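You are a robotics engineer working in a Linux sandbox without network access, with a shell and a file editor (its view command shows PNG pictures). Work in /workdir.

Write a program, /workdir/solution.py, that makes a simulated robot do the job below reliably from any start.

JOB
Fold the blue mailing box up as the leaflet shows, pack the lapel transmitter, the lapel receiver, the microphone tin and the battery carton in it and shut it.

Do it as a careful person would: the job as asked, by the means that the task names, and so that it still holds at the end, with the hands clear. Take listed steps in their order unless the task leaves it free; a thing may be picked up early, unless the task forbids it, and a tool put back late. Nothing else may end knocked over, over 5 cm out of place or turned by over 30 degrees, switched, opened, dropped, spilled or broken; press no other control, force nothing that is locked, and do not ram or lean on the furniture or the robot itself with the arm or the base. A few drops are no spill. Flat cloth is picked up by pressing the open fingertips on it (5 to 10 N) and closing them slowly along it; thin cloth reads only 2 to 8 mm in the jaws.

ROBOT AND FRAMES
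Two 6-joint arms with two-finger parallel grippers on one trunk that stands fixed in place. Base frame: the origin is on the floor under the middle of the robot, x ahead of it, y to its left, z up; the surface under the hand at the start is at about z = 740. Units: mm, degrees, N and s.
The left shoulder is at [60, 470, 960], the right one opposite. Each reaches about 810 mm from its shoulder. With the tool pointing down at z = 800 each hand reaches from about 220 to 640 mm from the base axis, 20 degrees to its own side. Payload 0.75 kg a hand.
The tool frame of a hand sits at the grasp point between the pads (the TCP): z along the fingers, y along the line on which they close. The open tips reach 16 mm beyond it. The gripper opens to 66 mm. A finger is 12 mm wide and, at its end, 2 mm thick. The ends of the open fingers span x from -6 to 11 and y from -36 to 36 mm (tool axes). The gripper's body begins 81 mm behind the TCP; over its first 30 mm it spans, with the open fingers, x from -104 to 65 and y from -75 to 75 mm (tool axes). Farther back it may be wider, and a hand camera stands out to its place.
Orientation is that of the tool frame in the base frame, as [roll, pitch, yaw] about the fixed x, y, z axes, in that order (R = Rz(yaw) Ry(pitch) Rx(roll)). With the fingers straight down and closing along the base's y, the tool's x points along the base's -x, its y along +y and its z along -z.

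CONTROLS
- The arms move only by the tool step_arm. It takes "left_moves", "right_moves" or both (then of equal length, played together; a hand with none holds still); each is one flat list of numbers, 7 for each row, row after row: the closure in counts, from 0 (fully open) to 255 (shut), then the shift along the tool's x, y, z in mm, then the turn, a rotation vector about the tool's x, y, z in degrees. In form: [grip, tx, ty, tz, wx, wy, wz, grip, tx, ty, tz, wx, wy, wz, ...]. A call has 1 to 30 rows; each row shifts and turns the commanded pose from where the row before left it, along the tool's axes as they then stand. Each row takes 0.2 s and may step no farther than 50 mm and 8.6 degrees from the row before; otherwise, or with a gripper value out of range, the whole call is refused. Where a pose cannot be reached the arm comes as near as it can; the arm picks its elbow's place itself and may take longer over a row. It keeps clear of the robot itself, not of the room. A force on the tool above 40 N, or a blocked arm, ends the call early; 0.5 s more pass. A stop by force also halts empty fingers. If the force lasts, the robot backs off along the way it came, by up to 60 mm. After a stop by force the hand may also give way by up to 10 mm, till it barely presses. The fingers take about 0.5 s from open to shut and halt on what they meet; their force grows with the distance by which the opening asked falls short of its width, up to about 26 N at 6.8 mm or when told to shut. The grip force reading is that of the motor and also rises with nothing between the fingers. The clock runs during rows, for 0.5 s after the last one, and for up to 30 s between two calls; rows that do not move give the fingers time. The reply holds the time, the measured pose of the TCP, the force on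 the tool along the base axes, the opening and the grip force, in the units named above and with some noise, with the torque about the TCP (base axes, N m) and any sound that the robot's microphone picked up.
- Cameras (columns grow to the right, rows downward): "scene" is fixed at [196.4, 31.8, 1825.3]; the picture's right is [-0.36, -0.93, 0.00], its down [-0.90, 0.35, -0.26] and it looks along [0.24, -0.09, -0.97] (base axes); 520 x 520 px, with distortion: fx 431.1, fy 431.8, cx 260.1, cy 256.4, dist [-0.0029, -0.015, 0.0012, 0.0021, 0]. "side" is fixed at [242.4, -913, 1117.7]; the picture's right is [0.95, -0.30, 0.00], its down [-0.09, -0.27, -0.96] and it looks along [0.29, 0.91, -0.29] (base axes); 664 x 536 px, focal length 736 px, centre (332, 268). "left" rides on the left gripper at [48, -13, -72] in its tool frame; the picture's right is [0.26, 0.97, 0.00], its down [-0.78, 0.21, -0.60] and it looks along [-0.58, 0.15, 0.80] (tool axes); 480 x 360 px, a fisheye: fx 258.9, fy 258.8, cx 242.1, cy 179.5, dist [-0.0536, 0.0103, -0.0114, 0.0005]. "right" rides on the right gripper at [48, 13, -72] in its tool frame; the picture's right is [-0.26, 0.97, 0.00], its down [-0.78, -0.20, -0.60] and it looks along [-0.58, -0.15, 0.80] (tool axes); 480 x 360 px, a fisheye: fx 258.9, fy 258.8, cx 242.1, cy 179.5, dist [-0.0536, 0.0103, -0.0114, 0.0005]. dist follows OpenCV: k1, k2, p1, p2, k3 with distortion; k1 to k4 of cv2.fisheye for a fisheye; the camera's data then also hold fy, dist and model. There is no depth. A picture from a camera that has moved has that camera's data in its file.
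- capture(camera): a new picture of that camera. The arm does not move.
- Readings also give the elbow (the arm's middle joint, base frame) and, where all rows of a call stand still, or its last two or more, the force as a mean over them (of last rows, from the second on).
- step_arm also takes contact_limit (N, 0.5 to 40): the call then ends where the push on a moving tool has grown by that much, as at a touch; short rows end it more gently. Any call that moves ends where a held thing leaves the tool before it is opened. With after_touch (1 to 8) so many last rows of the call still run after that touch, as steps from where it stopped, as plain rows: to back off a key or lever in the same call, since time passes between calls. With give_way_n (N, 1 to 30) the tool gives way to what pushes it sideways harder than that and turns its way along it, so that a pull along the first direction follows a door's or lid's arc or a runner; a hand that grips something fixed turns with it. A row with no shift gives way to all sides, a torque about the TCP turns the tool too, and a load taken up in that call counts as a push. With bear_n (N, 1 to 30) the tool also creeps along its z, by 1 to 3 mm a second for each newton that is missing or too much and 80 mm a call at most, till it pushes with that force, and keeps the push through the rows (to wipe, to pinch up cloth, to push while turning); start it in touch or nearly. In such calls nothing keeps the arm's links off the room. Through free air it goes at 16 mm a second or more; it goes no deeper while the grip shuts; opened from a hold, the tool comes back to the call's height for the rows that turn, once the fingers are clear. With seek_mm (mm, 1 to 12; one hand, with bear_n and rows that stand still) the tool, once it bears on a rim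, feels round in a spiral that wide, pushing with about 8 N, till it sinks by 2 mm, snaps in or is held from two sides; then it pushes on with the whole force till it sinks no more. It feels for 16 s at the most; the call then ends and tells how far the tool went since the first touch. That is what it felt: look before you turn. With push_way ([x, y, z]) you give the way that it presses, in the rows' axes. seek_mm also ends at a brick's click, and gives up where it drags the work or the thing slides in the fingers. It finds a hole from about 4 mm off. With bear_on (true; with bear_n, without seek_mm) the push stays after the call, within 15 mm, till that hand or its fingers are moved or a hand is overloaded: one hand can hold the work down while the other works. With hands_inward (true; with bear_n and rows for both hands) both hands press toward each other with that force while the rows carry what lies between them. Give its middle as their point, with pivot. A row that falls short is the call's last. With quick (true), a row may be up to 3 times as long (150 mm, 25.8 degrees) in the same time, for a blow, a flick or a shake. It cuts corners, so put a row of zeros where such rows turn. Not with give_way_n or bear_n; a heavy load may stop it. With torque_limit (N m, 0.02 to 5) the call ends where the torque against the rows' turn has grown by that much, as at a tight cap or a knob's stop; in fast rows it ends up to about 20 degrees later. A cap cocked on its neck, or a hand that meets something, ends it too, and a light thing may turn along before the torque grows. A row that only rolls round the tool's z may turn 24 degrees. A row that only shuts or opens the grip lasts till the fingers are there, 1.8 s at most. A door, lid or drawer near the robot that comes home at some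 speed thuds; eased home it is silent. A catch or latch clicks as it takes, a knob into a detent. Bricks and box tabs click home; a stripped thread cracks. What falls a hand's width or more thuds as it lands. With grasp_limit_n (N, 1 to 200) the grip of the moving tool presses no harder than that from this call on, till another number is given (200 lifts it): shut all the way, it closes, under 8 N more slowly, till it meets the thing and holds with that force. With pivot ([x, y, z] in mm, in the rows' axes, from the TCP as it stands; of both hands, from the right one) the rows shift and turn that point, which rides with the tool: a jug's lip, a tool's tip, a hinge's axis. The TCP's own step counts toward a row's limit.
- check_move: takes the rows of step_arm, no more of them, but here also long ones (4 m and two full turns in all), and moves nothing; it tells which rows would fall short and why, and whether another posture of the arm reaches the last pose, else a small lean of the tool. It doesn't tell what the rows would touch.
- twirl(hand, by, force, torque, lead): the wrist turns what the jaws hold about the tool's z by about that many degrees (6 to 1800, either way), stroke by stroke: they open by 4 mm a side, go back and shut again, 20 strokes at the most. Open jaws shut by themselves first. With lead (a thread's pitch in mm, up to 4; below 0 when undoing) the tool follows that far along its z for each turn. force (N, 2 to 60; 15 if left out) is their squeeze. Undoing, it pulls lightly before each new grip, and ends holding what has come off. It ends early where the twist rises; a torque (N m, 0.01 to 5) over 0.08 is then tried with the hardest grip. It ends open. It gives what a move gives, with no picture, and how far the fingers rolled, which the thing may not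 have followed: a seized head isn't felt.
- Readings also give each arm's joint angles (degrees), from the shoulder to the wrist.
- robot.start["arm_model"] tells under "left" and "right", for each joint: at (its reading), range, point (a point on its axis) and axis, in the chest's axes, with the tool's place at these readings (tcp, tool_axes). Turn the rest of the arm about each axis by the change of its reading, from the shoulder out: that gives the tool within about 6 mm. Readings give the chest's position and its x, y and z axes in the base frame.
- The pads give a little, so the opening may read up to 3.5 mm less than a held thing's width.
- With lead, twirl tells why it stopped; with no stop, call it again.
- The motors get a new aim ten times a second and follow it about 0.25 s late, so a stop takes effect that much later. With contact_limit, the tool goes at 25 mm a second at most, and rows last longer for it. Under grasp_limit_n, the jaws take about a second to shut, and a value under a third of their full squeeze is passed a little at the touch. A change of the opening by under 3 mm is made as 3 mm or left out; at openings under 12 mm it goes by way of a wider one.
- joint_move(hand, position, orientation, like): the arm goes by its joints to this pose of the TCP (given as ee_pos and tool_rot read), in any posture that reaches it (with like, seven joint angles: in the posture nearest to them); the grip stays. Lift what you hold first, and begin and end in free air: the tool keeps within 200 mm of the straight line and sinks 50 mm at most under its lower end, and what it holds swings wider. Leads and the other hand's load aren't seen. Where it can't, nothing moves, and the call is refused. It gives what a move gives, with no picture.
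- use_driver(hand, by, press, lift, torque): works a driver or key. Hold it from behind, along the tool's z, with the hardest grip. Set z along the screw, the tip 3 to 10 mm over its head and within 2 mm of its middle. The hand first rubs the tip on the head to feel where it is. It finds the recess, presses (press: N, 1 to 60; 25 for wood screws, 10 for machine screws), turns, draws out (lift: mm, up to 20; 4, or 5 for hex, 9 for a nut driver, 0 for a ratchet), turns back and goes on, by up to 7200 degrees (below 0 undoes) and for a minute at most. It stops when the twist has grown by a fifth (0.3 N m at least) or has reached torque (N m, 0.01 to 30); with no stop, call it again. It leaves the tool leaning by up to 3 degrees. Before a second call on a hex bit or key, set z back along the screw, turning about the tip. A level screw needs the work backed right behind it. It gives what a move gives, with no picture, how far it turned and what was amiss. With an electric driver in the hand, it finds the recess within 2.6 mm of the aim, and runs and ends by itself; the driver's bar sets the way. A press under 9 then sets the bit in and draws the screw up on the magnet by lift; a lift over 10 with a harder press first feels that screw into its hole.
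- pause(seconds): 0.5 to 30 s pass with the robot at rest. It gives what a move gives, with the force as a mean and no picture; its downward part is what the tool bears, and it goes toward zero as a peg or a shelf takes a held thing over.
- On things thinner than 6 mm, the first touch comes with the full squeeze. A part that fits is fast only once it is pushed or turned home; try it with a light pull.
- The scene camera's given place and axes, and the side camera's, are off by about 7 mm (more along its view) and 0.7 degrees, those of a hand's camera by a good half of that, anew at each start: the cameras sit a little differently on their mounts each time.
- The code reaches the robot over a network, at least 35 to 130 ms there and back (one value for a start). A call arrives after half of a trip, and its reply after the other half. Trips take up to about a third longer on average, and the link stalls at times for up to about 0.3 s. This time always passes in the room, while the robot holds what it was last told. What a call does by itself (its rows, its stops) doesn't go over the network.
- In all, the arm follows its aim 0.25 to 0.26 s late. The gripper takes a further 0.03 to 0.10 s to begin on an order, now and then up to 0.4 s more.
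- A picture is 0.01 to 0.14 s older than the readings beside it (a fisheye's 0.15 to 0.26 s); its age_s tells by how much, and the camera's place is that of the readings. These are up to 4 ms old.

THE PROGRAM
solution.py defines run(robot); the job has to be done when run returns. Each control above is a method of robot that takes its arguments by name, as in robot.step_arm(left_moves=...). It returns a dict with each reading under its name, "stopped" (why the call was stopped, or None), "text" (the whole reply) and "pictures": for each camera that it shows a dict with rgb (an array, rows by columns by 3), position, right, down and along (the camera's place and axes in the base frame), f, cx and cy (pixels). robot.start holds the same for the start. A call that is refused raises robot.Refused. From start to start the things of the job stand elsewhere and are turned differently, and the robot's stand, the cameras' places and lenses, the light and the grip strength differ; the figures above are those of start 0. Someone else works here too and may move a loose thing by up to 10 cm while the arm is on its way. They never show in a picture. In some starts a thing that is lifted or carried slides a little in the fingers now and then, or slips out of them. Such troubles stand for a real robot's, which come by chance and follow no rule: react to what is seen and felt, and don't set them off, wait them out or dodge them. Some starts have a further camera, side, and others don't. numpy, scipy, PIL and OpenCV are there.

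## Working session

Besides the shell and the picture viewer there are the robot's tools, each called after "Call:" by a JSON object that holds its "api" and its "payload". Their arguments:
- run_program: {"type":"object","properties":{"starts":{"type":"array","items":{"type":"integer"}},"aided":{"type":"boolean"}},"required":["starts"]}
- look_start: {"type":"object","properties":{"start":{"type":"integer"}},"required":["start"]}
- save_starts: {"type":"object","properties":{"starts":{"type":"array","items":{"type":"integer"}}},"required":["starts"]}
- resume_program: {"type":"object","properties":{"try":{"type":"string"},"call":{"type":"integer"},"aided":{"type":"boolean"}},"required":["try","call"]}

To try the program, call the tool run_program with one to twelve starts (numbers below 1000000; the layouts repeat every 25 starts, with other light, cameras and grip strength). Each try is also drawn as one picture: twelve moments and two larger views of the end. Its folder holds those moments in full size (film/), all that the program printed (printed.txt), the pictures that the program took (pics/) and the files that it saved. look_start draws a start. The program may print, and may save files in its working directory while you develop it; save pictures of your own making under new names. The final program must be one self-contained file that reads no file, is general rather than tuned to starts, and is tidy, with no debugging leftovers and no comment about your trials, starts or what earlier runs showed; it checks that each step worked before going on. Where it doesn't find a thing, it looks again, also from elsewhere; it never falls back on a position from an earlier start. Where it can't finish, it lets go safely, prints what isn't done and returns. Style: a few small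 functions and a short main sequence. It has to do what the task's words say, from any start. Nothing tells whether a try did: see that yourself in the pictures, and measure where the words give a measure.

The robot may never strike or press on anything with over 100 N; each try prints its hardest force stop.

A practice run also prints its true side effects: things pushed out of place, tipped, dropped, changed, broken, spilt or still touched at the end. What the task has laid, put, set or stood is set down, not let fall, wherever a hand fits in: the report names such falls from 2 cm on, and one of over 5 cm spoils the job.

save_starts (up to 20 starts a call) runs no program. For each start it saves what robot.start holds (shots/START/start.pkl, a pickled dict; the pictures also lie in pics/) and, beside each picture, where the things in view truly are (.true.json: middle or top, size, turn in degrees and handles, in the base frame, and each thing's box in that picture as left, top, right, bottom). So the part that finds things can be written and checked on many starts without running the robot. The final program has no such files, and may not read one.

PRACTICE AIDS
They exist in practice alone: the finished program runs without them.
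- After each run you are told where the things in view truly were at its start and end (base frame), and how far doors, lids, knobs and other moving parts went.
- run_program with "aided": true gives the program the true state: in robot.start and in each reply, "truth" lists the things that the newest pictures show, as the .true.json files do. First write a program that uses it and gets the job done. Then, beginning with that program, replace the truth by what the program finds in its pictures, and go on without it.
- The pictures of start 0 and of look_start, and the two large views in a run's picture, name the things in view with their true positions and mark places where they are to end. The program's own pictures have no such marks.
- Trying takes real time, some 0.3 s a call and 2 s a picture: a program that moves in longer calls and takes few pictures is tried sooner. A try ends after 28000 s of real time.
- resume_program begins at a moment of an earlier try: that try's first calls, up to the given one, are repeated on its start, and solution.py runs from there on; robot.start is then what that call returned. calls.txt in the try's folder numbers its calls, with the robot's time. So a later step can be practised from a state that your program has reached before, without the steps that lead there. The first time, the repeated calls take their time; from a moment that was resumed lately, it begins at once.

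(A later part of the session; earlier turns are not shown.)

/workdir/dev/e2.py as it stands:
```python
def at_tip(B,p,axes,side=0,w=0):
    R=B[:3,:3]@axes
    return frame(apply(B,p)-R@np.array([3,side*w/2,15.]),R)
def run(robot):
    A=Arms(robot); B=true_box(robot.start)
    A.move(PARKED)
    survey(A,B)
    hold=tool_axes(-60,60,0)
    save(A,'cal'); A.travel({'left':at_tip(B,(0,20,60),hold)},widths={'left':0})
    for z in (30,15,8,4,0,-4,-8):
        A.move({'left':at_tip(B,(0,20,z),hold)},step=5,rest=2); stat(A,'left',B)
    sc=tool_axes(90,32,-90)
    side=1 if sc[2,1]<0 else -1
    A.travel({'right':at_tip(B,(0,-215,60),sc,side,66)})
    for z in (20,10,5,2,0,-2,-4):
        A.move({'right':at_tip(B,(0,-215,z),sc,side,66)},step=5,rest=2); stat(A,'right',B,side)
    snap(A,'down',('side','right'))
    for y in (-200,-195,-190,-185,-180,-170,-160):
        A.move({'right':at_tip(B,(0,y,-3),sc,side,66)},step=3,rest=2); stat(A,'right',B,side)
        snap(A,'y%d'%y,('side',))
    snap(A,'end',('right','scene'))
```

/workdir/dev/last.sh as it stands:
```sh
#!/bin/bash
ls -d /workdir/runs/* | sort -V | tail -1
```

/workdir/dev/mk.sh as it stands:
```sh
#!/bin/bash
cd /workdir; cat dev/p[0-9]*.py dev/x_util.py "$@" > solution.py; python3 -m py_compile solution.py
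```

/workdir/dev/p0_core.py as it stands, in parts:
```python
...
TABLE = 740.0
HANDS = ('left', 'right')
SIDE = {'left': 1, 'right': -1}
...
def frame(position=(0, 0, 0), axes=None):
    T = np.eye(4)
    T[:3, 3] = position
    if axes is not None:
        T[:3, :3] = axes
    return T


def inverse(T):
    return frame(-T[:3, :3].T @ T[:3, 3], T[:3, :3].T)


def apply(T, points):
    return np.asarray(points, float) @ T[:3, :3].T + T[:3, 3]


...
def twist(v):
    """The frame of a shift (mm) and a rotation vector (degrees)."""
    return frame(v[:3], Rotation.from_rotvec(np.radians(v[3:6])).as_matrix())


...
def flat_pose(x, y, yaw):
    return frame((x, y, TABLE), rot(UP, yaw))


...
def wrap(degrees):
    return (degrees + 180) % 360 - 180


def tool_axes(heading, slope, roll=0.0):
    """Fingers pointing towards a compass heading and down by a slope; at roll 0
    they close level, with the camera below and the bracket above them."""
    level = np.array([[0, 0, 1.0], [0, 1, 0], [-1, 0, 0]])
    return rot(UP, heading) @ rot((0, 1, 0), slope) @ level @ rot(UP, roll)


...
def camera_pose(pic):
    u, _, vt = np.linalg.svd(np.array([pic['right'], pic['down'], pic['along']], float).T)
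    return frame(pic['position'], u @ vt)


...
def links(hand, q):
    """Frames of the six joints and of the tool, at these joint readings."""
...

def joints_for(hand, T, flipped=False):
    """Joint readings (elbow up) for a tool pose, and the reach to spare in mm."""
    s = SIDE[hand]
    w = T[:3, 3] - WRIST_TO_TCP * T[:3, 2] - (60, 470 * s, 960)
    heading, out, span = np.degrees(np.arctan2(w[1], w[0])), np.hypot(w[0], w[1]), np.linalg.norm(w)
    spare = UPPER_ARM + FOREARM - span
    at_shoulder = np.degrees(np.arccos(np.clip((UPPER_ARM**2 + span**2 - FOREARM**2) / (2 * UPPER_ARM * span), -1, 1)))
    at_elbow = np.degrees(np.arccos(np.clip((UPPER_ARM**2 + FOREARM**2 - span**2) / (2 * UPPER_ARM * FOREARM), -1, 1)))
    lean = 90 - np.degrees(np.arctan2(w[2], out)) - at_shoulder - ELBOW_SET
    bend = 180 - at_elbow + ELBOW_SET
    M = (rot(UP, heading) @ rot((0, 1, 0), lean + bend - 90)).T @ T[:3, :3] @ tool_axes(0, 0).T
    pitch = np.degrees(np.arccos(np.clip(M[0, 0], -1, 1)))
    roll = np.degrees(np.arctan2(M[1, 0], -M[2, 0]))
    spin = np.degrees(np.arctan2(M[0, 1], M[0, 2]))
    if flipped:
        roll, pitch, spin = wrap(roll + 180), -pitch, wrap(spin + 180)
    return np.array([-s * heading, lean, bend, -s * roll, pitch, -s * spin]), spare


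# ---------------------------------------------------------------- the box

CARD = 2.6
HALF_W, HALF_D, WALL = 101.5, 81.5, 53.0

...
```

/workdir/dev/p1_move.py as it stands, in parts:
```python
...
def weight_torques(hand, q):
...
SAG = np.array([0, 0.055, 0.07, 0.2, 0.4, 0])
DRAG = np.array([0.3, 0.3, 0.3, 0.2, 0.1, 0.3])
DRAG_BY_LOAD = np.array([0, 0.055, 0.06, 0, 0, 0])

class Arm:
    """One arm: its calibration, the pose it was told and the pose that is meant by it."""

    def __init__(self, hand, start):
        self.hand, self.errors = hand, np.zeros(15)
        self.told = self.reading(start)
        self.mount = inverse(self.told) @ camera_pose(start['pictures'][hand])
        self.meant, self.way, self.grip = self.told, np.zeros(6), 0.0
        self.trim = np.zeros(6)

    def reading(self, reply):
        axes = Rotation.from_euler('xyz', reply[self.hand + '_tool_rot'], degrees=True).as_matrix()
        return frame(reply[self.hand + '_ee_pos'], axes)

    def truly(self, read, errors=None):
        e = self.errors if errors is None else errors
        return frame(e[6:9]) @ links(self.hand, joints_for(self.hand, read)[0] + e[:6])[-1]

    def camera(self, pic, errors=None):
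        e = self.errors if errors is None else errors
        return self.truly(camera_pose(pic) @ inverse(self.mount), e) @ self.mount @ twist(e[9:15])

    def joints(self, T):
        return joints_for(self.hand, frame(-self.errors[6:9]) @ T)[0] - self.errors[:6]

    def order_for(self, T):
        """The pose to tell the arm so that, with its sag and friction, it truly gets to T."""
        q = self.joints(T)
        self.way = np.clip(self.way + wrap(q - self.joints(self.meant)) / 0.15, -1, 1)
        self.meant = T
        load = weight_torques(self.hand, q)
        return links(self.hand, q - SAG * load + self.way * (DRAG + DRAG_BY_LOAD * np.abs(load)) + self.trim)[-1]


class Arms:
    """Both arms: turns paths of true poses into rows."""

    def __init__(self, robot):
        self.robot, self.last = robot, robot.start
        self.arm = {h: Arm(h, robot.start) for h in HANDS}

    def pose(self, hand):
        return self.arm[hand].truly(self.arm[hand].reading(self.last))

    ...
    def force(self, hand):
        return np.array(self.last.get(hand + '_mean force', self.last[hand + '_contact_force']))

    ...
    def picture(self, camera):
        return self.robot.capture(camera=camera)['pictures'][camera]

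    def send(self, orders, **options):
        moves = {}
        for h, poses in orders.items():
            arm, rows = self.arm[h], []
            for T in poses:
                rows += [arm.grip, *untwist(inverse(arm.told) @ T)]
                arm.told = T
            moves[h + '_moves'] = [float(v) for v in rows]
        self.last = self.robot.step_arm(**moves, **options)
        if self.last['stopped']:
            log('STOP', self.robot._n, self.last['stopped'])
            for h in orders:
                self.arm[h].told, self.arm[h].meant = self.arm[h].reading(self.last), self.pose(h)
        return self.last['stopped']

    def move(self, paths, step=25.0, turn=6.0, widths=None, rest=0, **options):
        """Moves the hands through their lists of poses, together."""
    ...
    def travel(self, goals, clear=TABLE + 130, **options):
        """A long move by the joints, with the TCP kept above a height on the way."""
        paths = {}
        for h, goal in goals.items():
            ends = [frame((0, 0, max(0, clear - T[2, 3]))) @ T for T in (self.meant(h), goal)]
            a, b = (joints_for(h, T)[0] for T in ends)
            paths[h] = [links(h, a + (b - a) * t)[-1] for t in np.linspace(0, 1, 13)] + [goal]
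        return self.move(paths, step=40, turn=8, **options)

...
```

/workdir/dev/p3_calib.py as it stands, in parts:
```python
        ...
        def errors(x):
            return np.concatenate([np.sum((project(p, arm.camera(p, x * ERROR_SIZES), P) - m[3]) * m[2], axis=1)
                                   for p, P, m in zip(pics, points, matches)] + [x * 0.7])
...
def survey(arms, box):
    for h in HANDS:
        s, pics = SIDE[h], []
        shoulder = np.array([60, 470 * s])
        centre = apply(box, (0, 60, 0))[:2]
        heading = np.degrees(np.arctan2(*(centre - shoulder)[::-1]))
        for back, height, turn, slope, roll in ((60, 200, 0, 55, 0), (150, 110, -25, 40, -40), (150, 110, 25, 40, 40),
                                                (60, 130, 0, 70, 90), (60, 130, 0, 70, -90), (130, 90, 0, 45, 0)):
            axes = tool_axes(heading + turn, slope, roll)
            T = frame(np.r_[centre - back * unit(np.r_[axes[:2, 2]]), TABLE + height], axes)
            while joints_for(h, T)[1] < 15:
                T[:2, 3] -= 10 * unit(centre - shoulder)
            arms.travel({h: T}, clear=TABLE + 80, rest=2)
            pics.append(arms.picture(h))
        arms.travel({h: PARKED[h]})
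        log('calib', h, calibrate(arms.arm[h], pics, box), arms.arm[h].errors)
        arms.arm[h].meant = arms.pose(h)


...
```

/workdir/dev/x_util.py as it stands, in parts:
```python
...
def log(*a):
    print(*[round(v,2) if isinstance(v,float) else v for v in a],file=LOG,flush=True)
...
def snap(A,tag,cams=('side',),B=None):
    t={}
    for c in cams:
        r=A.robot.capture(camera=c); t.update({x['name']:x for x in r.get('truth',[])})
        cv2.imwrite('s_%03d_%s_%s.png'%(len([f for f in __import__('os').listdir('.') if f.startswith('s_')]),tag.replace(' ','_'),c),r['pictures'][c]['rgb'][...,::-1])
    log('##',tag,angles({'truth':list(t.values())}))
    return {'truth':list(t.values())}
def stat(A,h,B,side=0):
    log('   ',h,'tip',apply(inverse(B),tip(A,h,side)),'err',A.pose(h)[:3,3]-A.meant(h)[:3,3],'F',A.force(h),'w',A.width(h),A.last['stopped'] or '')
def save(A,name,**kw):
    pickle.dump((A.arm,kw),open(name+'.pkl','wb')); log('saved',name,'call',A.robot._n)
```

View /tmp/m.png

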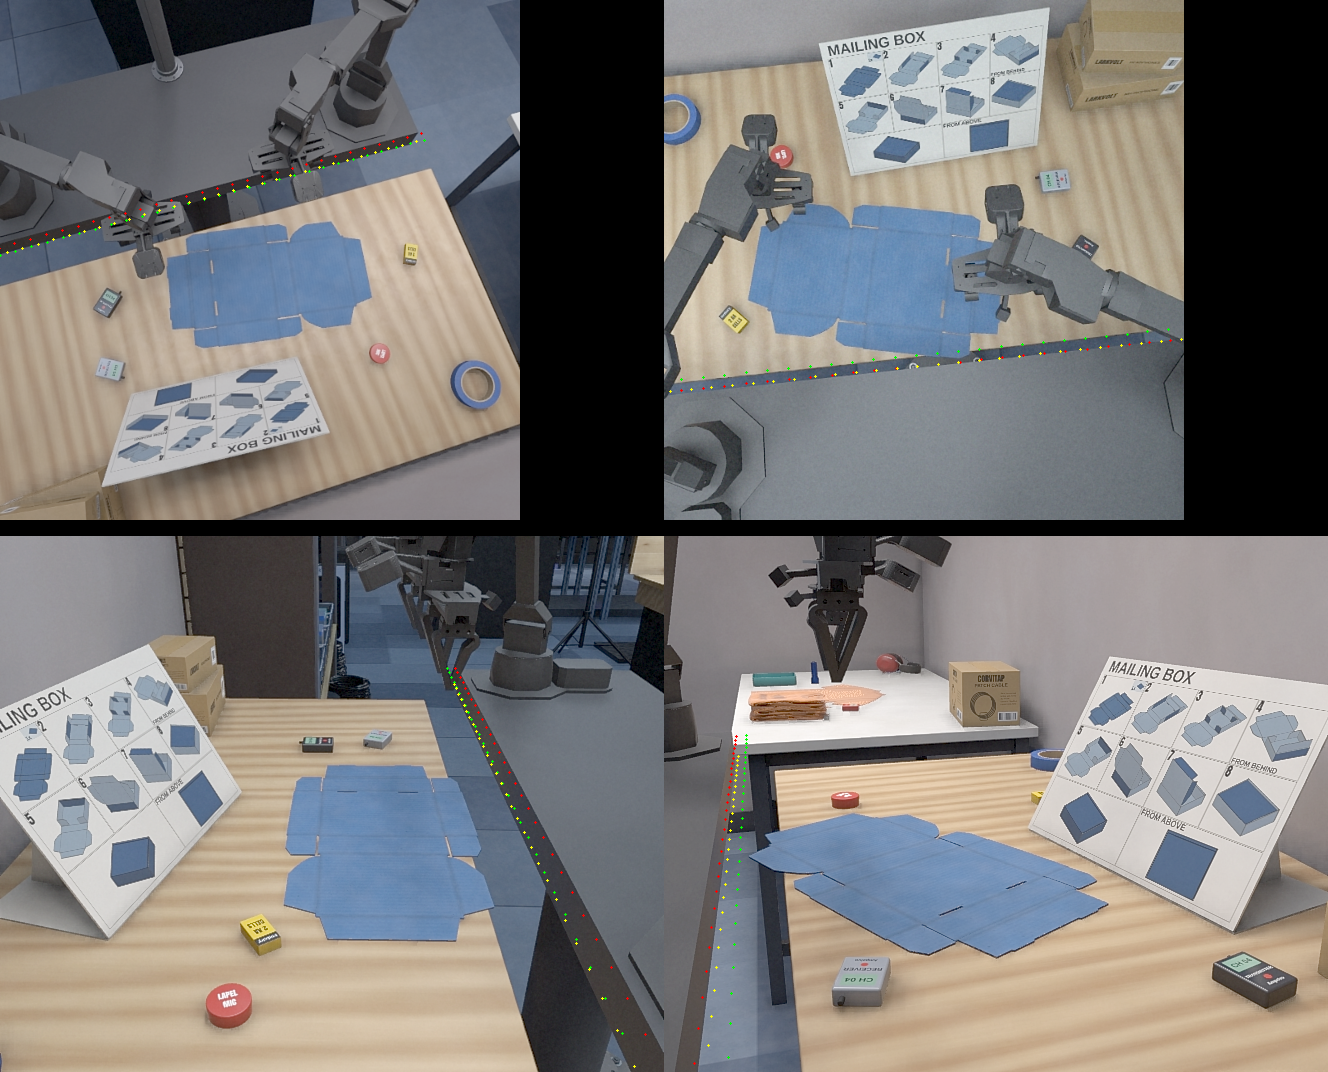

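```bash
cd /workdir; python3 - <<'E'
s=open('dev/p0_core.py').read()
s=s.replace('''def joints_for(hand, T, flipped=False):
    """Joint readings (elbow up) for a tool pose, and the reach to spare in mm."""''','''def joints_for(hand, T, near=None):
    """Joint angles (elbow up; the wrist as near as can be to a posture) for a tool pose,
    and the reach to spare in mm."""''')
s=s.replace('''    if flipped:
        roll,''','''    if abs(wrap(-s * roll - (0 if near is None else near[3]))) > (120 if near is None else 90):
        roll,''')
s=s.replace('''

# ---------------------------------------------------------------- the box
''','''

def block(x, y, z, spacing=12.0):
    """Points on the surface of a block with these spans."""
    axes = [np.linspace(a, b, max(2, int(abs(b - a) / spacing) + 2)) for a, b in (x, y, z)]
    grid = np.stack(np.meshgrid(*axes, indexing='ij'), -1).reshape(-1, 3)
    return grid[np.any((grid == grid.min(0)) | (grid == grid.max(0)), axis=1)]


FINGER_PROFILE = np.array([[15, -1, 8, 1.2], [0, -6, 11, 7], [-25, -12, 15, 16], [-42, -15, 21, 23],
                           [-50, -16, 24, 26], [-81, -18, 23, 26]], float)


def finger_points():
    """The surface of the finger on the +y side, shut: its section at each z is given by FINGER_PROFILE."""
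    points = []
    for z in np.r_[15:-50:-4, -50:-82:-8]:
        x0, x1, thick = (np.interp(-z, -FINGER_PROFILE[:, 0], FINGER_PROFILE[:, k]) for k in (1, 2, 3))
        points.append(block((x0, x1), (0, thick), (z, z), 7.0))
    return np.unique(np.concatenate(points), axis=0)


FINGER = finger_points()
BODY = np.concatenate([block((-22, 24), (-68, 68), (-81, -97)), block((-30, 24), (-32, 32), (-97, -200), 18),
                       block((36, 62), (-24, 24), (-62, -90)), block((-104, -30), (-23, 23), (-84, -135), 15)])


def hand_points(width):
    return np.concatenate([FINGER + (0, width / 2, 0), (FINGER + (0, width / 2, 0)) * (1, -1, 1), BODY])


def arm_balls(hand, q):
    """Centres of balls (some 35 mm in radius) that fill the forearm and the wrist."""
    frames = links(hand, q)
    return np.concatenate([np.linspace(frames[2][:3, 3], frames[4][:3, 3], 8), [apply(frames[5], (-150, 0, 0))]])


# ---------------------------------------------------------------- the box
''')
open('dev/p0_core.py','w').write(s)
s=open('dev/p1_move.py').read()
a=s.index('class Arm:'); b=s.index('class Arms:')
s=s[:a]+'''class Arm:
    """One arm: its calibration, the pose it was told and the pose that is meant by it."""

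    def __init__(self, hand, start):
        self.hand, self.errors, self.trim = hand, np.zeros(15), np.zeros(6)
        self.grip, self.way = 0.0, np.zeros(6)
        self.mount = inverse(self.reading(start)) @ camera_pose(start['pictures'][hand])
        self.restart(start)

    def restart(self, reply):
        self.told, self.meant = self.reading(reply), self.pose(reply)
        self.posture = self.angles(reply) + self.errors[:6]

    def angles(self, reply):
        return np.delete(reply[self.hand + '_joint angles'], 2)

    def reading(self, reply):
        axes = Rotation.from_euler('xyz', reply[self.hand + '_tool_rot'], degrees=True).as_matrix()
        return frame(reply[self.hand + '_ee_pos'], axes)

    def correction(self, q, errors):
        return frame(errors[6:9]) @ links(self.hand, q + errors[:6])[-1] @ inverse(links(self.hand, q)[-1])

    def pose(self, reply):
        return self.correction(self.angles(reply), self.errors) @ self.reading(reply)

    def camera(self, pic, errors=None):
        e = self.errors if errors is None else errors
        return self.correction(pic['joints'], e) @ camera_pose(pic) @ twist(e[9:15])

    def joints(self, T, near=None):
        return joints_for(self.hand, frame(-self.errors[6:9]) @ T, near)[0]

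    def tool(self, q):
        return frame(self.errors[6:9]) @ links(self.hand, q)[-1]

    def order_for(self, T):
        """The pose to tell the arm so that, with its errors, sag and friction, it truly gets to T."""
        q = self.joints(T, self.posture)
        self.way = np.clip(self.way + wrap(q - self.posture) / 0.15, -1, 1)
        self.meant, self.posture = T, q
        load = weight_torques(self.hand, q)
        lead = self.way * (DRAG + DRAG_BY_LOAD * np.abs(load)) - SAG * load + self.trim
        return links(self.hand, q - self.errors[:6] + lead)[-1]


'''+s[b:]
s=s.replace("return self.arm[hand].truly(self.arm[hand].reading(self.last))","return self.arm[hand].pose(self.last)")
s=s.replace("        return self.robot.capture(camera=camera)['pictures'][camera]","""        pic = self.robot.capture(camera=camera)['pictures'][camera]
        if camera in HANDS:
            pic['joints'] = self.arm[camera].angles(self.last)
        return pic""")
s=s.replace("self.arm[h].told, self.arm[h].meant = self.arm[h].reading(self.last), self.pose(h)","self.arm[h].restart(self.last)")
s=s.replace("""            a, b = (joints_for(h, T)[0] for T in ends)
            paths[h] = [links(h, a + (b - a) * t)[-1] for t in np.linspace(0, 1, 13)] + [goal]""","""            a, b = self.arm[h].joints(ends[0], self.arm[h].posture), self.arm[h].joints(ends[1])
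            paths[h] = [self.arm[h].tool(a + (b - a) * t) for t in np.linspace(0, 1, 13)] + [goal]
            log('travel', h, a, b, 'lowest', min(apply(T, hand_points(66))[:, 2].min() for T in paths[h][:-1]) - TABLE)""")
s=s.replace("log('STOP', self.robot._n, self.last['stopped'])","log('STOP', self.robot._n, self.last['stopped'], [(self.pose(h)[:3, 3], self.arm[h].angles(self.last), self.force(h)) for h in orders])")
open('dev/p1_move.py','w').write(s)
s=open('dev/p3_calib.py').read()
s=s.replace("""((60, 200, 0, 55, 0), (150, 110, -25, 40, -40), (150, 110, 25, 40, 40),
                                                (60, 130, 0, 70, 90), (60, 130, 0, 70, -90), (130, 90, 0, 45, 0))""","""((40, 200, 0, 55, 0), (60, 120, -25 * s, 50, -60 * s), (40, 130, 0, 80, -90 * s),
                                                (0, 100, 0, 50, 0), (40, 130, 0, 75, 90 * s), (20, 150, 25 * s, 50, 60 * s))""")
s=s.replace("arms.arm[h].meant = arms.pose(h)","arms.arm[h].meant, arms.arm[h].posture = arms.pose(h), arms.arm[h].joints(arms.pose(h))")
open('dev/p3_calib.py','w').write(s)
s=open('dev/x_util.py').read()
s=s.replace("pickle.dump((A.arm,kw),open(name+'.pkl','wb'))","pickle.dump(({h:a.__dict__ for h,a in A.arm.items()},kw),open(name+'.pkl','wb'))")
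s+='''
def restore(robot,path):
    A=Arms.__new__(Arms); A.robot,A.last=robot,robot.start; A.arm={}
    d,kw=pickle.load(open(path,'rb'))
    for h in HANDS: A.arm[h]=Arm.__new__(Arm); A.arm[h].__dict__.update(d[h])
    if 'left_ee_pos' not in A.last: A.last=robot.pause(seconds=0.5)
    return A,kw
def at_tip(B,p,axes,side=0,w=0):
    R=B[:3,:3]@axes
    return frame(apply(B,p)-R@np.array([3,side*w/2,15.]),R)
'''
open('dev/x_util.py','w').write(s)
s=open('dev/e2.py').read(); s=s[s.index('def run'):]; open('dev/e2.py','w').write(s)
E
dev/mk.sh dev/e2.py
```

```text
(no output)
```

Call:
{"api": "run_program", "payload": {"starts": [10], "aided": true}}

```text
start 10: the program ran to its end; ended at 107 s after 61 calls; force stops 0; side effects: lapel box is still touched; lapel receiver is still touched; picture: runs/007_start10/film.png
truly, at the start (base frame, mm): blue mailing box middle [388.0, -31.0, 741.0], turned 1.0 degrees; lapel transmitter middle [514.0, -312.0, 750.0], turned -90.0 degrees; blue mailing box inside top [388.0, -30.0, 743.0], turned 1.0 degrees; lapel receiver middle [383.0, -343.0, 750.0], turned -22.0 degrees; microphone tin middle [565.0, 422.0, 749.0], turned -160.0 degrees; battery carton middle [548.0, 304.0, 748.0], turned 34.0 degrees; blue mailing box front wall middle [389.0, -140.0, 741.0], turned to -0.0 degrees (shut 90.0, open 0.0); blue mailing box left lid wing middle [268.0, 182.0, 741.0], turned to 0.0 degrees (shut 90.0, open 0.0); blue mailing box lid middle [385.0, 180.0, 741.0], turned to 0.0 degrees (shut 90.0, open 0.0); blue mailing box back wall middle [387.0, 77.0, 741.0], turned to -0.0 degrees (shut 90.0, open 0.0); blue mailing box wall top middle [390.0, -170.0, 741.0], turned to -0.0 degrees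 (shut 90.0, open 0.0); blue mailing box left back ear middle [259.0, 74.0, 741.0], turned to 0.0 degrees (shut 90.0, open 0.0); blue mailing box left front ear middle [261.0, -141.0, 741.0], turned to -0.0 degrees (shut 90.0, open 0.0); blue mailing box inner wall middle [390.0, -199.0, 741.0], turned to -0.0 degrees (shut 90.0, open 0.0); blue mailing box left side middle [260.0, -33.0, 741.0], turned to 0.0 degrees (shut 90.0, open 0.0); blue mailing box lid flap middle [384.0, 278.0, 741.0], turned to 0.0 degrees (shut 90.0, open 0.0)
truly, at the end (base frame, mm): blue mailing box middle [391.0, -36.0, 741.0], turned 1.0 degrees; lapel transmitter middle [514.0, -312.0, 750.0], turned -90.0 degrees; blue mailing box inside top [391.0, -34.0, 743.0], turned 1.0 degrees; lapel receiver middle [391.0, -292.0, 750.0], turned -23.0 degrees; microphone tin middle [565.0, 422.0, 749.0], turned -160.0 degrees; battery carton middle [548.0, 304.0, 748.0], turned 34.0 degrees; blue mailing box wall top middle [393.0, -174.0, 741.0], turned to -0.0 degrees (shut 90.0, open 0.0); blue mailing box inner wall middle [394.0, -204.0, 741.0], turned to -0.0 degrees (shut 90.0, open 0.0); blue mailing box front wall middle [393.0, -144.0, 741.0], turned to -0.0 degrees (shut 90.0, open 0.0); blue mailing box back wall middle [390.0, 72.0, 741.0], turned to 0.0 degrees (shut 90.0, open 0.0); blue mailing box left side middle [263.0, -38.0, 742.0], turned to 0.0 degrees (shut 90.0, open 0.0); blue mailing box right side middle [519.0, -34.0, 742.0], turned to 0.0 degrees (shut 90.0, open 0.0); blue mailing box right front ear middle [521.0, -142.0, 742.0], turned to -0.0 degrees (shut 90.0, open 0.0); blue mailing box left front ear middle [265.0, -145.0, 742.0], turned to -0.0 degrees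 (shut 90.0, open 0.0); blue mailing box left back ear middle [262.0, 70.0, 742.0], turned to 0.0 degrees (shut 90.0, open 0.0); blue mailing box right back ear middle [518.0, 73.0, 742.0], turned to 0.0 degrees (shut 90.0, open 0.0)
truly, parts that move: blue mailing box front wall turns from 90 (shut) to 0 (open) degrees: -0 at the start, -0 to -0 on the way, -0 at the end; blue mailing box left lid wing turns from 90 (shut) to 0 (open) degrees: 0 at the start, 0 to 0 on the way, 0 at the end; blue mailing box lid turns from 90 (shut) to 0 (open) degrees: 0 at the start, 0 to 0 on the way, 0 at the end; blue mailing box back wall turns from 90 (shut) to 0 (open) degrees: -0 at the start, -0 to -0 on the way, 0 at the end; blue mailing box wall top turns from 90 (shut) to 0 (open) degrees: -0 at the start, -0 to -0 on the way, -0 at the end; blue mailing box left back ear turns from 90 (shut) to 0 (open) degrees: 0 at the start, 0 to 0 on the way, 0 at the end; blue mailing box left front ear turns from 90 (shut) to 0 (open) degrees: -0 at the start, -0 to -0 on the way, -0 at the end; blue mailing box inner wall turns from 90 (shut) to 0 (open) degrees: -0 at the start, -0 to -0 on the way, -0 at the end
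```

```bash
cd /workdir; R=$(dev/last.sh); cat $R/log.txt
```

```text
travel left [  8.1 -22.2 138.   -0.   64.2   8.1] [ 53.4  13.1 103.6  -0.   28.3   0. ] lowest 175.0
travel left [ 53.4  13.1 103.6  -0.   28.3   0. ] [ 41.6  21.6 111.1  61.1  26.1 -28.3] lowest 86.9
travel left [ 41.6  21.6 111.1  61.1  26.1 -28.3] [53.4 29.8 84.6 -0.  55.6 90. ] lowest 86.9
travel left [53.4 29.8 84.6 -0.  55.6 90. ] [ 53.4  28.9 103.1  -0.    8.    0. ] lowest 77.83
travel left [ 53.4  28.9 103.1  -0.    8.    0. ] [ 53.4  27.1  90.    0.   47.9 -90. ] lowest 79.48
travel left [ 53.4  27.1  90.   -0.   47.9 -90. ] [ 62.   22.9 101.6 -47.3  28.9  10.5] lowest 104.48
travel left [ 62.   22.9 101.6 -47.3  28.9  10.5] [  8.1 -22.2 138.   -0.   64.2   8.1] lowest 116.9
calib left (np.float64(0.2712650195680123), 522) [  0.1  -0.3   0.1   0.   -3.3   2.7 -11.3   2.9  -3.1   1.1   1.4   5.    0.1   0.4   0. ]
travel right [  8.1 -22.2 138.   -0.   64.2   8.1] [56.8 21.2 91.1  0.  32.6 -0. ] lowest 175.0
travel right [56.8 21.2 91.1 -0.  32.6  0. ] [ 46.2  28.3  99.2  52.3  28.2 -17.4] lowest 86.9
travel right [ 46.2  28.3  99.2  52.3  28.2 -17.4] [56.8 39.  68.2 -0.  62.8 90. ] lowest 86.9
travel right [56.8 39.  68.2 -0.  62.8 90. ] [56.8 35.9 89.8 -0.  14.3  0. ] lowest 78.01
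travel right [56.8 35.9 89.8 -0.  14.3 -0. ] [ 56.8  35.8  74.8   0.   54.4 -90. ] lowest 79.61
travel right [ 56.8  35.8  74.8  -0.   54.4 -90. ] [ 64.5  30.5  88.5 -40.4  32.4   1.9] lowest 104.61
travel right [ 64.5  30.5  88.5 -40.4  32.4   1.9] [  8.1 -22.2 138.   -0.   64.2   8.1] lowest 116.9
calib right (np.float64(0.17312280696008162), 519) [-0.  -0.   0.   1.   1.2 -4.9  7.  -0.9  0.2  2.   0.4 -1.3 -0.3 -0.1 -0.1]
saved cal call 28
travel left [  7.2 -22.9 138.3   1.3  60.8   9.2] [54.1 33.7 82.1  4.3 34.4 -7.8] lowest 113.01
    left tip [-0.9 17.6 32.2] err [-1.  -2.3  2.1] F [ 0.3 -1.2  3. ] w 0.0 
    left tip [-2.  19.2 15.6] err [-2.  -0.9  0.7] F [-3.6  4.1  2.9] w 0.0 
    left tip [-1.1 18.   9.6] err [-1.1 -2.1  1.6] F [-5.2  6.8  3.5] w 0.0 
    left tip [ 0.2 14.9  8.9] err [ 0.2 -4.9  4.8] F [-3.   3.1  3.4] w 0.0 
    left tip [ 0.4 14.5  4.9] err [ 0.4 -5.4  4.9] F [-5.6  7.5  4.5] w 0.0 
    left tip [ 2.  11.8  5.2] err [ 2.  -7.8  9. ] F [-5.3  6.5  7.1] w 0.0 
    left tip [ 3.2 10.5  5.1] err [ 3.  -9.  12.9] F [-4.2  5.   8.4] w 0.0 
travel right [  7.8 -22.1 138.3   2.5  64.4   2.6] [ 10.5  19.9 125.2  77.3  59.  131.2] lowest 93.05
    right tip [   1.  -208.6   25.9] err [1.  5.6 5.9] F [-4.6 -1.9  4.2] w 65.9 
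    right tip [   0.9 -208.3   15.7] err [0.8 5.9 5.7] F [-4.  -1.8  4.2] w 65.9 
    right tip [  -0.  -208.4   10.4] err [-0.2  5.8  5.4] F [-4.8 -1.6  5.9] w 65.9 
    right tip [   1.9 -207.7   10.5] err [1.7 6.4 8.6] F [-5.8 -2.2 10.6] w 65.9 
    right tip [   3.2 -206.3   11.2] err [ 3.1  7.6 11.3] F [-6.4 -3.  16.6] w 65.9 
    right tip [   3.8 -206.1   11.3] err [ 3.7  7.7 13.4] F [-7.4 -4.1 20.1] w 65.9 
    right tip [   4.6 -205.4   11.4] err [ 4.4  8.2 15.5] F [-9.2 -3.8 24.2] w 65.9 
## down box [391.0, -36.0, 741.0] yaw 1.0 tilt 0 
    right tip [  11.5 -197.9   11.4] err [11.1  1.  14.4] F [-5.  -7.1 19. ] w 65.9 
## y-200 box [391.0, -36.0, 741.0] yaw 1.0 tilt 0 
    right tip [  11.6 -193.4   11.4] err [11.3  0.6 14.5] F [-3.3 -6.1 16.8] w 65.9 
## y-195 box [391.0, -36.0, 741.0] yaw 1.0 tilt 0 
    right tip [  11.2 -187.1   11.4] err [10.7  1.9 14.4] F [-4.  -6.1 17. ] w 65.9 
## y-190 box [391.0, -36.0, 741.0] yaw 1.0 tilt 0 
    right tip [  11.3 -181.2   11.5] err [10.7  2.7 14.6] F [-3.3 -5.6 16.8] w 65.9 
## y-185 box [391.0, -36.0, 741.0] yaw 1.0 tilt 0 
    right tip [  11.4 -176.6   11.6] err [11.   2.3 14.7] F [-4.2 -6.6 17.2] w 65.9 
## y-180 box [391.0, -36.0, 741.0] yaw 1.0 tilt 0 
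    right tip [  12.2 -166.9   11.6] err [11.8  2.  14.7] F [-3.7 -5.9 17. ] w 65.9 
## y-170 box [391.0, -36.0, 741.0] yaw 1.0 tilt 0 
    right tip [  11.4 -157.4   11.3] err [11.1  1.6 14.3] F [-4.  -6.6 16.6] w 65.9 
## y-160 box [391.0, -36.0, 741.0] yaw 1.0 tilt 0 
## end box [391.0, -36.0, 741.0] yaw 1.0 tilt 0 
```

```bash
cd /workdir; cat > dev/e3.py <<'E'
def run(robot):
    A,_=restore(robot,'/workdir/runs/007_start10/cal.pkl'); B=flat_pose(388,-31,0.8)
    hold=tool_axes(60,60,0)
    A.travel({'right':at_tip(B,(0,40,60),hold)},widths={'right':0})
    for z in (10,0,-8,-16):
        A.move({'right':at_tip(B,(0,40+min(z,0)*.5,z),hold)},step=5,rest=2); stat(A,'right',B)
    sc=tool_axes(-80,32,90)
    side=1 if sc[2,1]<0 else -1
    A.travel({'left':at_tip(B,(0,355,60),sc,side,66)})
    for z in (20,10,5,2,0,-2,-4,-6,-8):
        A.move({'left':at_tip(B,(0,355,z),sc,side,66)},step=5,rest=2); stat(A,'left',B,side)
    snap(A,'down',('side','left'))
    for y in (345,340,335,330,325,320,310,300):
        A.move({'left':at_tip(B,(0,y,-7),sc,side,66)},step=3,rest=2); stat(A,'left',B,side)
        snap(A,'y%d'%y,('side',))
    snap(A,'end',('left','scene'))
E
dev/mk.sh dev/e3.py; sed -n 26,30p runs/007_start10/calls.txt
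```

```text
26 57.1 s capture
27 62.3 s step_arm
28 68.6 s step_arm
29 71.0 s step_arm
30 72.5 s step_arm
```

Call:
{"api": "resume_program", "payload": {"try": "007_start10", "call": 27, "aided": true}}

```text
start 10: the program ran to its end; ended at 108 s after 36 calls; force stops 0; side effects: lapel box is still touched; lapel box flap is still touched; picture: runs/008_start10/film.png
truly, at the start (base frame, mm): blue mailing box middle [388.0, -31.0, 741.0], turned 1.0 degrees; lapel transmitter middle [514.0, -312.0, 750.0], turned -90.0 degrees; blue mailing box inside top [388.0, -30.0, 743.0], turned 1.0 degrees; lapel receiver middle [383.0, -343.0, 750.0], turned -22.0 degrees; microphone tin middle [565.0, 422.0, 749.0], turned -160.0 degrees; battery carton middle [548.0, 304.0, 748.0], turned 34.0 degrees; blue mailing box front wall middle [389.0, -140.0, 741.0], turned to -0.0 degrees (shut 90.0, open 0.0); blue mailing box left lid wing middle [268.0, 182.0, 741.0], turned to 0.0 degrees (shut 90.0, open 0.0); blue mailing box lid middle [385.0, 180.0, 741.0], turned to 0.0 degrees (shut 90.0, open 0.0); blue mailing box back wall middle [387.0, 77.0, 741.0], turned to -0.0 degrees (shut 90.0, open 0.0); blue mailing box wall top middle [390.0, -170.0, 741.0], turned to -0.0 degrees (shut 90.0, open 0.0); blue mailing box left back ear middle [259.0, 74.0, 741.0], turned to 0.0 degrees (shut 90.0, open 0.0); blue mailing box left front ear middle [261.0, -141.0, 741.0], turned to -0.0 degrees (shut 90.0, open 0.0); blue mailing box inner wall middle [390.0, -199.0, 741.0], turned to -0.0 degrees (shut 90.0, open 0.0); blue mailing box left side middle [260.0, -33.0, 741.0], turned to 0.0 degrees (shut 90.0, open 0.0); blue mailing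 box lid flap middle [384.0, 278.0, 741.0], turned to 0.0 degrees (shut 90.0, open 0.0)
truly, at the end (base frame, mm): blue mailing box middle [399.0, -43.0, 741.0], turned 0.0 degrees; lapel transmitter middle [514.0, -312.0, 750.0], turned -90.0 degrees; blue mailing box inside top [399.0, -42.0, 743.0], turned 0.0 degrees; lapel receiver middle [383.0, -343.0, 750.0], turned -22.0 degrees; microphone tin middle [565.0, 422.0, 749.0], turned -160.0 degrees; battery carton middle [548.0, 304.0, 748.0], turned 34.0 degrees; blue mailing box lid flap middle [398.0, 267.0, 742.0], turned to -0.0 degrees (shut 90.0, open 0.0); blue mailing box back wall middle [399.0, 65.0, 742.0], turned to 0.2 degrees (shut 90.0, open 0.0); blue mailing box lid middle [399.0, 168.0, 742.0], turned to -0.3 degrees (shut 90.0, open 0.0); blue mailing box right side middle [527.0, -43.0, 742.0], turned to 0.2 degrees (shut 90.0, open 0.0); blue mailing box left side middle [271.0, -44.0, 742.0], turned to 0.3 degrees (shut 90.0, open 0.0); blue mailing box right back ear middle [527.0, 65.0, 742.0], turned to 0.3 degrees (shut 90.0, open 0.0); blue mailing box left back ear middle [271.0, 64.0, 742.0], turned to 0.4 degrees (shut 90.0, open 0.0); blue mailing box front wall middle [400.0, -152.0, 742.0], turned to 0.6 degrees (shut 90.0, open 0.0); blue mailing box right lid wing middle [516.0, 172.0, 742.0], turned to 0.0 degrees (shut 90.0, open 0.0); blue mailing box left lid wing middle [281.0, 171.0, 742.0], turned to -0.0 degrees (shut 90.0, open 0.0)
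truly, parts that move: blue mailing box front wall turns from 90 (shut) to 0 (open) degrees: -0 at the start, -0 to 0.6 on the way, 0.6 at the end; blue mailing box left lid wing turns from 90 (shut) to 0 (open) degrees: 0 at the start, 0 to 0 on the way, -0 at the end; blue mailing box lid turns from 90 (shut) to 0 (open) degrees: 0 at the start, -0.3 to 0 on the way, -0.3 at the end; blue mailing box back wall turns from 90 (shut) to 0 (open) degrees: -0 at the start, -0 to 0.2 on the way, 0.2 at the end; blue mailing box wall top turns from 90 (shut) to 0 (open) degrees: -0 at the start, -0 to -0 on the way, -0 at the end; blue mailing box left back ear turns from 90 (shut) to 0 (open) degrees: 0 at the start, 0 to 0.4 on the way, 0.4 at the end; blue mailing box left front ear turns from 90 (shut) to 0 (open) degrees: -0 at the start, -0 to -0 on the way, -0 at the end; blue mailing box inner wall turns from 90 (shut) to 0 (open) degrees: -0 at the start, -0 to -0 on the way, -0 at the end
```

```bash
cd /workdir; R=$(dev/last.sh); cat $R/log.txt
```

```text
travel right [  7.8 -22.1 138.3   2.5  64.4   2.6] [55.3 31.6 86.6  5.2 32.1 -9.2] lowest 113.01
    right tip [ 1.  45.1 13.4] err [0.8 5.  3.3] F [-3.1 -4.   3.1] w 0.0 
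    right tip [ 2.1 47.5  6.9] err [1.8 7.2 6.8] F [-5.6 -6.7  5.5] w 0.0 
    right tip [ 2.5 48.   6.6] err [ 2.1 11.6 14.4] F [ 0.3  3.6 10.4] w 0.0 
    right tip [ 2.9 48.3  6.3] err [ 2.3 15.7 22.1] F [-3.4 -0.6 17.6] w 0.0 
travel left [  7.2 -22.9 138.3   1.3  60.8   9.2] [ -2.3  15.9 131.7  78.   59.1 128.2] lowest 93.05
    left tip [  3.6 351.9  23.8] err [ 3.6 -2.1  3.9] F [-3.5  0.6  4. ] w 65.9 
    left tip [  4.5 352.   14.8] err [ 4.4 -2.1  4.9] F [-3.5  0.7  4.2] w 65.9 
    left tip [  4.9 351.9   9.9] err [ 4.9 -2.1  4.9] F [-3.6  1.1  4.2] w 65.9 
    left tip [  4.7 352.    6.5] err [ 4.7 -2.1  4.6] F [-3.6  1.   4.6] w 65.9 
    left tip [  4.2 351.8   4.4] err [ 4.2 -2.3  4.5] F [-3.8  0.9  4.4] w 65.9 
    left tip [  4.6 351.9   2.3] err [ 4.6 -2.1  4.4] F [-3.3  0.7  4.3] w 65.9 
    left tip [  4.1 351.8   1.2] err [ 4.1 -2.3  5.3] F [-3.2  0.9  4.2] w 65.9 
    left tip [  5.1 351.8  -0.3] err [ 5.  -2.2  5.7] F [-4.4  1.7  6.5] w 65.6 
    left tip [  5.7 351.4  -0.3] err [ 5.5 -2.3  7.4] F [-5.5  4.  10.1] w 65.1 
## down box [389.0, -30.0, 741.0] yaw 1.0 tilt 0 
    left tip [  4.8 337.8  -0.4] err [ 4.4 -6.1  6.6] F [-0.7  1.2 -0.7] w 65.9 
## y345 box [389.0, -30.0, 741.0] yaw 1.0 tilt 0 
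    left tip [  7.7 337.8  -0.3] err [ 7.4 -1.2  6.8] F [ 0.1  4.  -0.5] w 65.9 
## y340 box [389.0, -30.0, 741.0] yaw 1.0 tilt 0 
    left tip [ 10.1 338.   -0.2] err [9.7 4.  6.9] F [-0.2  6.8  0.8] w 65.9 
## y335 box [389.0, -30.0, 741.0] yaw 1.0 tilt 0 
    left tip [ 12.6 337.8  -0.3] err [12.2  8.8  6.7] F [-2.3 10.3  2.5] w 65.8 
## y330 box [389.0, -30.0, 741.0] yaw 1.0 tilt 0 
    left tip [ 14.9 336.8  -0.3] err [14.5 12.7  6.7] F [-2.8 12.5  3.7] w 65.9 
## y325 box [390.0, -31.0, 741.0] yaw 0.0 tilt 0 
    left tip [ 17.3 335.1  -0.2] err [17.  16.1  6.8] F [-3.2 14.3  3.9] w 65.9 
## y320 box [392.0, -33.0, 741.0] yaw 0.0 tilt 0 
    left tip [ 22.3 331.3  -0. ] err [21.8 22.1  7. ] F [-3.3 17.9  7.6] w 65.9 
## y310 box [395.0, -37.0, 741.0] yaw 0.0 tilt 0 front_wall=0
    left tip [ 25.2 324.7   0.2] err [24.5 25.7  7.2] F [-2.8 19.  10. ] w 65.9 
## y300 box [399.0, -43.0, 741.0] yaw 0.0 tilt 0 front_wall=0
## end box [399.0, -43.0, 741.0] yaw 0.0 tilt 0 front_wall=0
```

```bash
cd /workdir; cat > dev/e3.py <<'E'
def run(robot):
    A,_=restore(robot,'/workdir/runs/007_start10/cal.pkl'); B=flat_pose(388,-31,0.8)
    hold=tool_axes(60,60,0)
    A.travel({'right':at_tip(B,(0,40,60),hold)},widths={'right':0})
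    for z in (10,0,-8,-16):
        A.move({'right':at_tip(B,(0,40+min(z,0)*.5,z),hold)},step=5,rest=2)
    sc=tool_axes(-80,32,90)
    side=1 if sc[2,1]<0 else -1
    A.travel({'left':at_tip(B,(0,355,60),sc,side,66)})
    for z in (10,0,-7):
        A.move({'left':at_tip(B,(0,355,z),sc,side,66)},step=5,rest=2); stat(A,'left',B,side)
    for y,z in ((340,-7),(332,-7),(331,-4),(330,-1),(329,2),(328,5),(326,9),(322,14),(316,20),(308,26),(298,32),(288,36)):
        A.move({'left':at_tip(B,(0,y,z),sc,side,66)},step=2,rest=2); stat(A,'left',B,side)
        snap(A,'y%d'%y,('side',))
    snap(A,'end',('left','scene'))
    A.move({'left':at_tip(B,(0,370,50),sc,side,66)},step=10,rest=2)
    snap(A,'free',('side','scene'))
    robot.pause(seconds=10)
    snap(A,'free',('side',))
E
dev/mk.sh dev/e3.py
```

```text
(no output)
```

Call:
{"api": "resume_program", "payload": {"try": "007_start10", "call": 27, "aided": true}}

```text
start 10: the program ran to its end; ended at 125 s after 41 calls; force stops 0; side effects: lapel box is still touched; picture: runs/009_start10/film.png
truly, at the start (base frame, mm): blue mailing box middle [388.0, -31.0, 741.0], turned 1.0 degrees; lapel transmitter middle [514.0, -312.0, 750.0], turned -90.0 degrees; blue mailing box inside top [388.0, -30.0, 743.0], turned 1.0 degrees; lapel receiver middle [383.0, -343.0, 750.0], turned -22.0 degrees; microphone tin middle [565.0, 422.0, 749.0], turned -160.0 degrees; battery carton middle [548.0, 304.0, 748.0], turned 34.0 degrees; blue mailing box front wall middle [389.0, -140.0, 741.0], turned to -0.0 degrees (shut 90.0, open 0.0); blue mailing box left lid wing middle [268.0, 182.0, 741.0], turned to 0.0 degrees (shut 90.0, open 0.0); blue mailing box lid middle [385.0, 180.0, 741.0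], turned to 0.0 degrees (shut 90.0, open 0.0); blue mailing box back wall middle [387.0, 77.0, 741.0], turned to -0.0 degrees (shut 90.0, open 0.0); blue mailing box wall top middle [390.0, -170.0, 741.0], turned to -0.0 degrees (shut 90.0, open 0.0); blue mailing box left back ear middle [259.0, 74.0, 741.0], turned to 0.0 degrees (shut 90.0, open 0.0); blue mailing box left front ear middle [261.0, -141.0, 741.0], turned to -0.0 degrees (shut 90.0, open 0.0); blue mailing box inner wall middle [390.0, -199.0, 741.0], turned to -0.0 degrees (shut 90.0, open 0.0); blue mailing box left side middle [260.0, -33.0, 741.0], turned to 0.0 degrees (shut 90.0, open 0.0); blue mailing box lid flap middle [384.0, 278.0, 741.0], turned to 0.0 degrees (shut 90.0, open 0.0)
truly, at the end (base frame, mm): blue mailing box middle [390.0, -30.0, 741.0], turned 1.0 degrees; lapel transmitter middle [514.0, -312.0, 750.0], turned -90.0 degrees; blue mailing box inside top [390.0, -28.0, 743.0], turned 1.0 degrees; lapel receiver middle [383.0, -343.0, 750.0], turned -22.0 degrees; microphone tin middle [565.0, 422.0, 749.0], turned -160.0 degrees; battery carton middle [548.0, 304.0, 748.0], turned 34.0 degrees; blue mailing box back wall middle [388.0, 78.0, 741.0], turned to 0.0 degrees (shut 90.0, open 0.0); blue mailing box lid flap middle [386.0, 280.0, 742.0], turned to -0.0 degrees (shut 90.0, open 0.0); blue mailing box left side middle [261.0, -31.0, 742.0], turned to 0.1 degrees (shut 90.0, open 0.0); blue mailing box right side middle [518.0, -28.0, 742.0], turned to 0.0 degrees (shut 90.0, open 0.0); blue mailing box left back ear middle [260.0, 76.0, 742.0], turned to 0.0 degrees (shut 90.0, open 0.0); blue mailing box right back ear middle [516.0, 79.0, 742.0], turned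 to 0.1 degrees (shut 90.0, open 0.0); blue mailing box front wall middle [391.0, -138.0, 742.0], turned to -0.0 degrees (shut 90.0, open 0.0); blue mailing box lid middle [387.0, 181.0, 742.0], turned to -0.0 degrees (shut 90.0, open 0.0); blue mailing box wall top middle [391.0, -168.0, 742.0], turned to -0.0 degrees (shut 90.0, open 0.0); blue mailing box left front ear middle [263.0, -139.0, 742.0], turned to -0.0 degrees (shut 90.0, open 0.0)
truly, parts that move: blue mailing box front wall turns from 90 (shut) to 0 (open) degrees: -0 at the start, -0 to -0 on the way, -0 at the end; blue mailing box left lid wing turns from 90 (shut) to 0 (open) degrees: 0 at the start, 0 to 0 on the way, -0 at the end; blue mailing box lid turns from 90 (shut) to 0 (open) degrees: 0 at the start, 0 to 0 on the way, -0 at the end; blue mailing box back wall turns from 90 (shut) to 0 (open) degrees: -0 at the start, -0 to 0.1 on the way, 0 at the end; blue mailing box wall top turns from 90 (shut) to 0 (open) degrees: -0 at the start, -0 to -0 on the way, -0 at the end; blue mailing box left back ear turns from 90 (shut) to 0 (open) degrees: 0 at the start, 0 to 0 on the way, 0 at the end; blue mailing box left front ear turns from 90 (shut) to 0 (open) degrees: -0 at the start, -0 to -0 on the way, -0 at the end; blue mailing box inner wall turns from 90 (shut) to 0 (open) degrees: -0 at the start, -0 to -0 on the way, -0 at the end
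```

```bash
cd /workdir; R=$(dev/last.sh); cat $R/log.txt
```

```text
travel right [  7.8 -22.1 138.3   2.5  64.4   2.6] [55.3 31.6 86.6  5.2 32.1 -9.2] lowest 113.01
travel left [  7.2 -22.9 138.3   1.3  60.8   9.2] [ -2.3  15.9 131.7  78.   59.1 128.2] lowest 93.05
    left tip [  3.6 351.2  14.8] err [ 3.6 -2.7  4.9] F [-3.6  0.5  4.2] w 65.9 
    left tip [  3.9 351.2   4.7] err [ 3.9 -2.7  4.8] F [-3.5  0.2  4.3] w 65.9 
    left tip [  6.3 351.3  -0.2] err [ 5.9 -2.4  6.6] F [-4.3  2.   7.6] w 65.3 
    left tip [ 10.6 342.3  -0.3] err [10.3  3.8  6.4] F [-1.3  8.4  8.4] w 65.1 
## y340 box [389.0, -30.0, 741.0] yaw 1.0 tilt 0 
    left tip [ 12.5 338.   -0.1] err [12.1  7.3  6.7] F [-2.5  9.7  8.6] w 65.4 
## y332 box [389.0, -30.0, 741.0] yaw 1.0 tilt 0 
    left tip [ 11.7 337.5   0.4] err [11.3  7.2  4.4] F [ 3.2  8.9 -6.7] w 65.9 
## y331 box [389.0, -30.0, 741.0] yaw 1.0 tilt 0 
    left tip [  1.9 323.1   4.2] err [ 1.9 -6.1  5.3] F [ 3.3  0.3 -6.4] w 65.9 
## y330 box [389.0, -30.0, 741.0] yaw 1.0 tilt 0 
    left tip [  2.9 323.    7.3] err [ 2.7 -5.2  5.3] F [ 4.1 -0.1 -7. ] w 65.9 
## y329 box [389.0, -30.0, 741.0] yaw 1.0 tilt 0 
    left tip [  2.5 322.1   9.9] err [ 2.4 -5.   5. ] F [ 3.7  0.3 -6.6] w 65.9 
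## y328 box [389.0, -30.0, 741.0] yaw 1.0 tilt 0 
    left tip [  2.4 319.7  15.1] err [ 2.3 -5.3  6.2] F [ 3.3  0.5 -6.7] w 65.9 
## y326 box [389.0, -30.0, 741.0] yaw 1.0 tilt 0 
    left tip [  1.3 315.4  19.8] err [ 1.2 -5.6  5.9] F [ 3.9  1.1 -6.2] w 65.9 
## y322 box [389.0, -30.0, 741.0] yaw 1.0 tilt 0 
    left tip [  1.7 309.6  24.8] err [ 1.6 -5.4  4.8] F [ 4.   0.7 -6.3] w 65.9 
## y316 box [389.0, -30.0, 741.0] yaw 1.0 tilt 0 
    left tip [  2.  302.4  31.5] err [ 1.8 -4.7  5.6] F [ 4.5  0.5 -6. ] w 65.9 
## y308 box [389.0, -30.0, 741.0] yaw 1.0 tilt 0 
    left tip [  0.3 292.1  36.3] err [ 0.5 -4.9  4.4] F [-0.9  1.2 -5.5] w 65.9 
## y298 box [389.0, -30.0, 741.0] yaw 1.0 tilt 0 
    left tip [  3.6 282.6  41.4] err [ 3.5 -4.4  5.5] F [-0.3  1.4 -5.2] w 65.9 
## y288 box [389.0, -30.0, 741.0] yaw 1.0 tilt 0 
## end box [389.0, -30.0, 741.0] yaw 1.0 tilt 0 
## free box [390.0, -30.0, 741.0] yaw 1.0 tilt 0 
## free box [390.0, -30.0, 741.0] yaw 1.0 tilt 0 
```

```bash
cd /workdir; cat > dev/e4.py <<'E'
def run(robot):
    A=Arms(robot); rng=np.random.default_rng(1); rec=[]
    send=A.send
    def spy(orders,**o):
        s=send(orders,**o); rec.append((orders,{k:v for k,v in A.last.items() if k not in('pictures','truth')})); return s
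    A.send=spy
    for c in range(8):
        goal={}
        for h in HANDS:
            while True:
                T=frame((rng.uniform(300,520),rng.uniform(130,330)*SIDE[h],rng.uniform(830,880)),tool_axes(-SIDE[h]*rng.uniform(10,100),rng.uniform(35,90),rng.uniform(-90,90)))
                q,sp=joints_for(h,T)
                if sp>15 and q[4]>25 and abs(q[3])<90 and abs(q[5])<130 and q[1]<60: break
            goal[h]=T
        A.travel(goal,rest=2)
        for k in range(9):
            sc=rng.choice([.15,.4,1])
            A.move({h:frame(rng.uniform(-20,20,3)*sc)@goal[h]@twist(np.r_[0,0,0,rng.uniform(-5,5,3)*sc]) for h in HANDS},step=rng.choice([3,6,12]),turn=2,rest=rng.choice([0,2]))
    pickle.dump(({k:v for k,v in robot.start.items() if k not in('pictures','truth')},rec),open('sysid.pkl','wb'))
E
dev/mk.sh dev/e4.py
```

```text
(no output)
```

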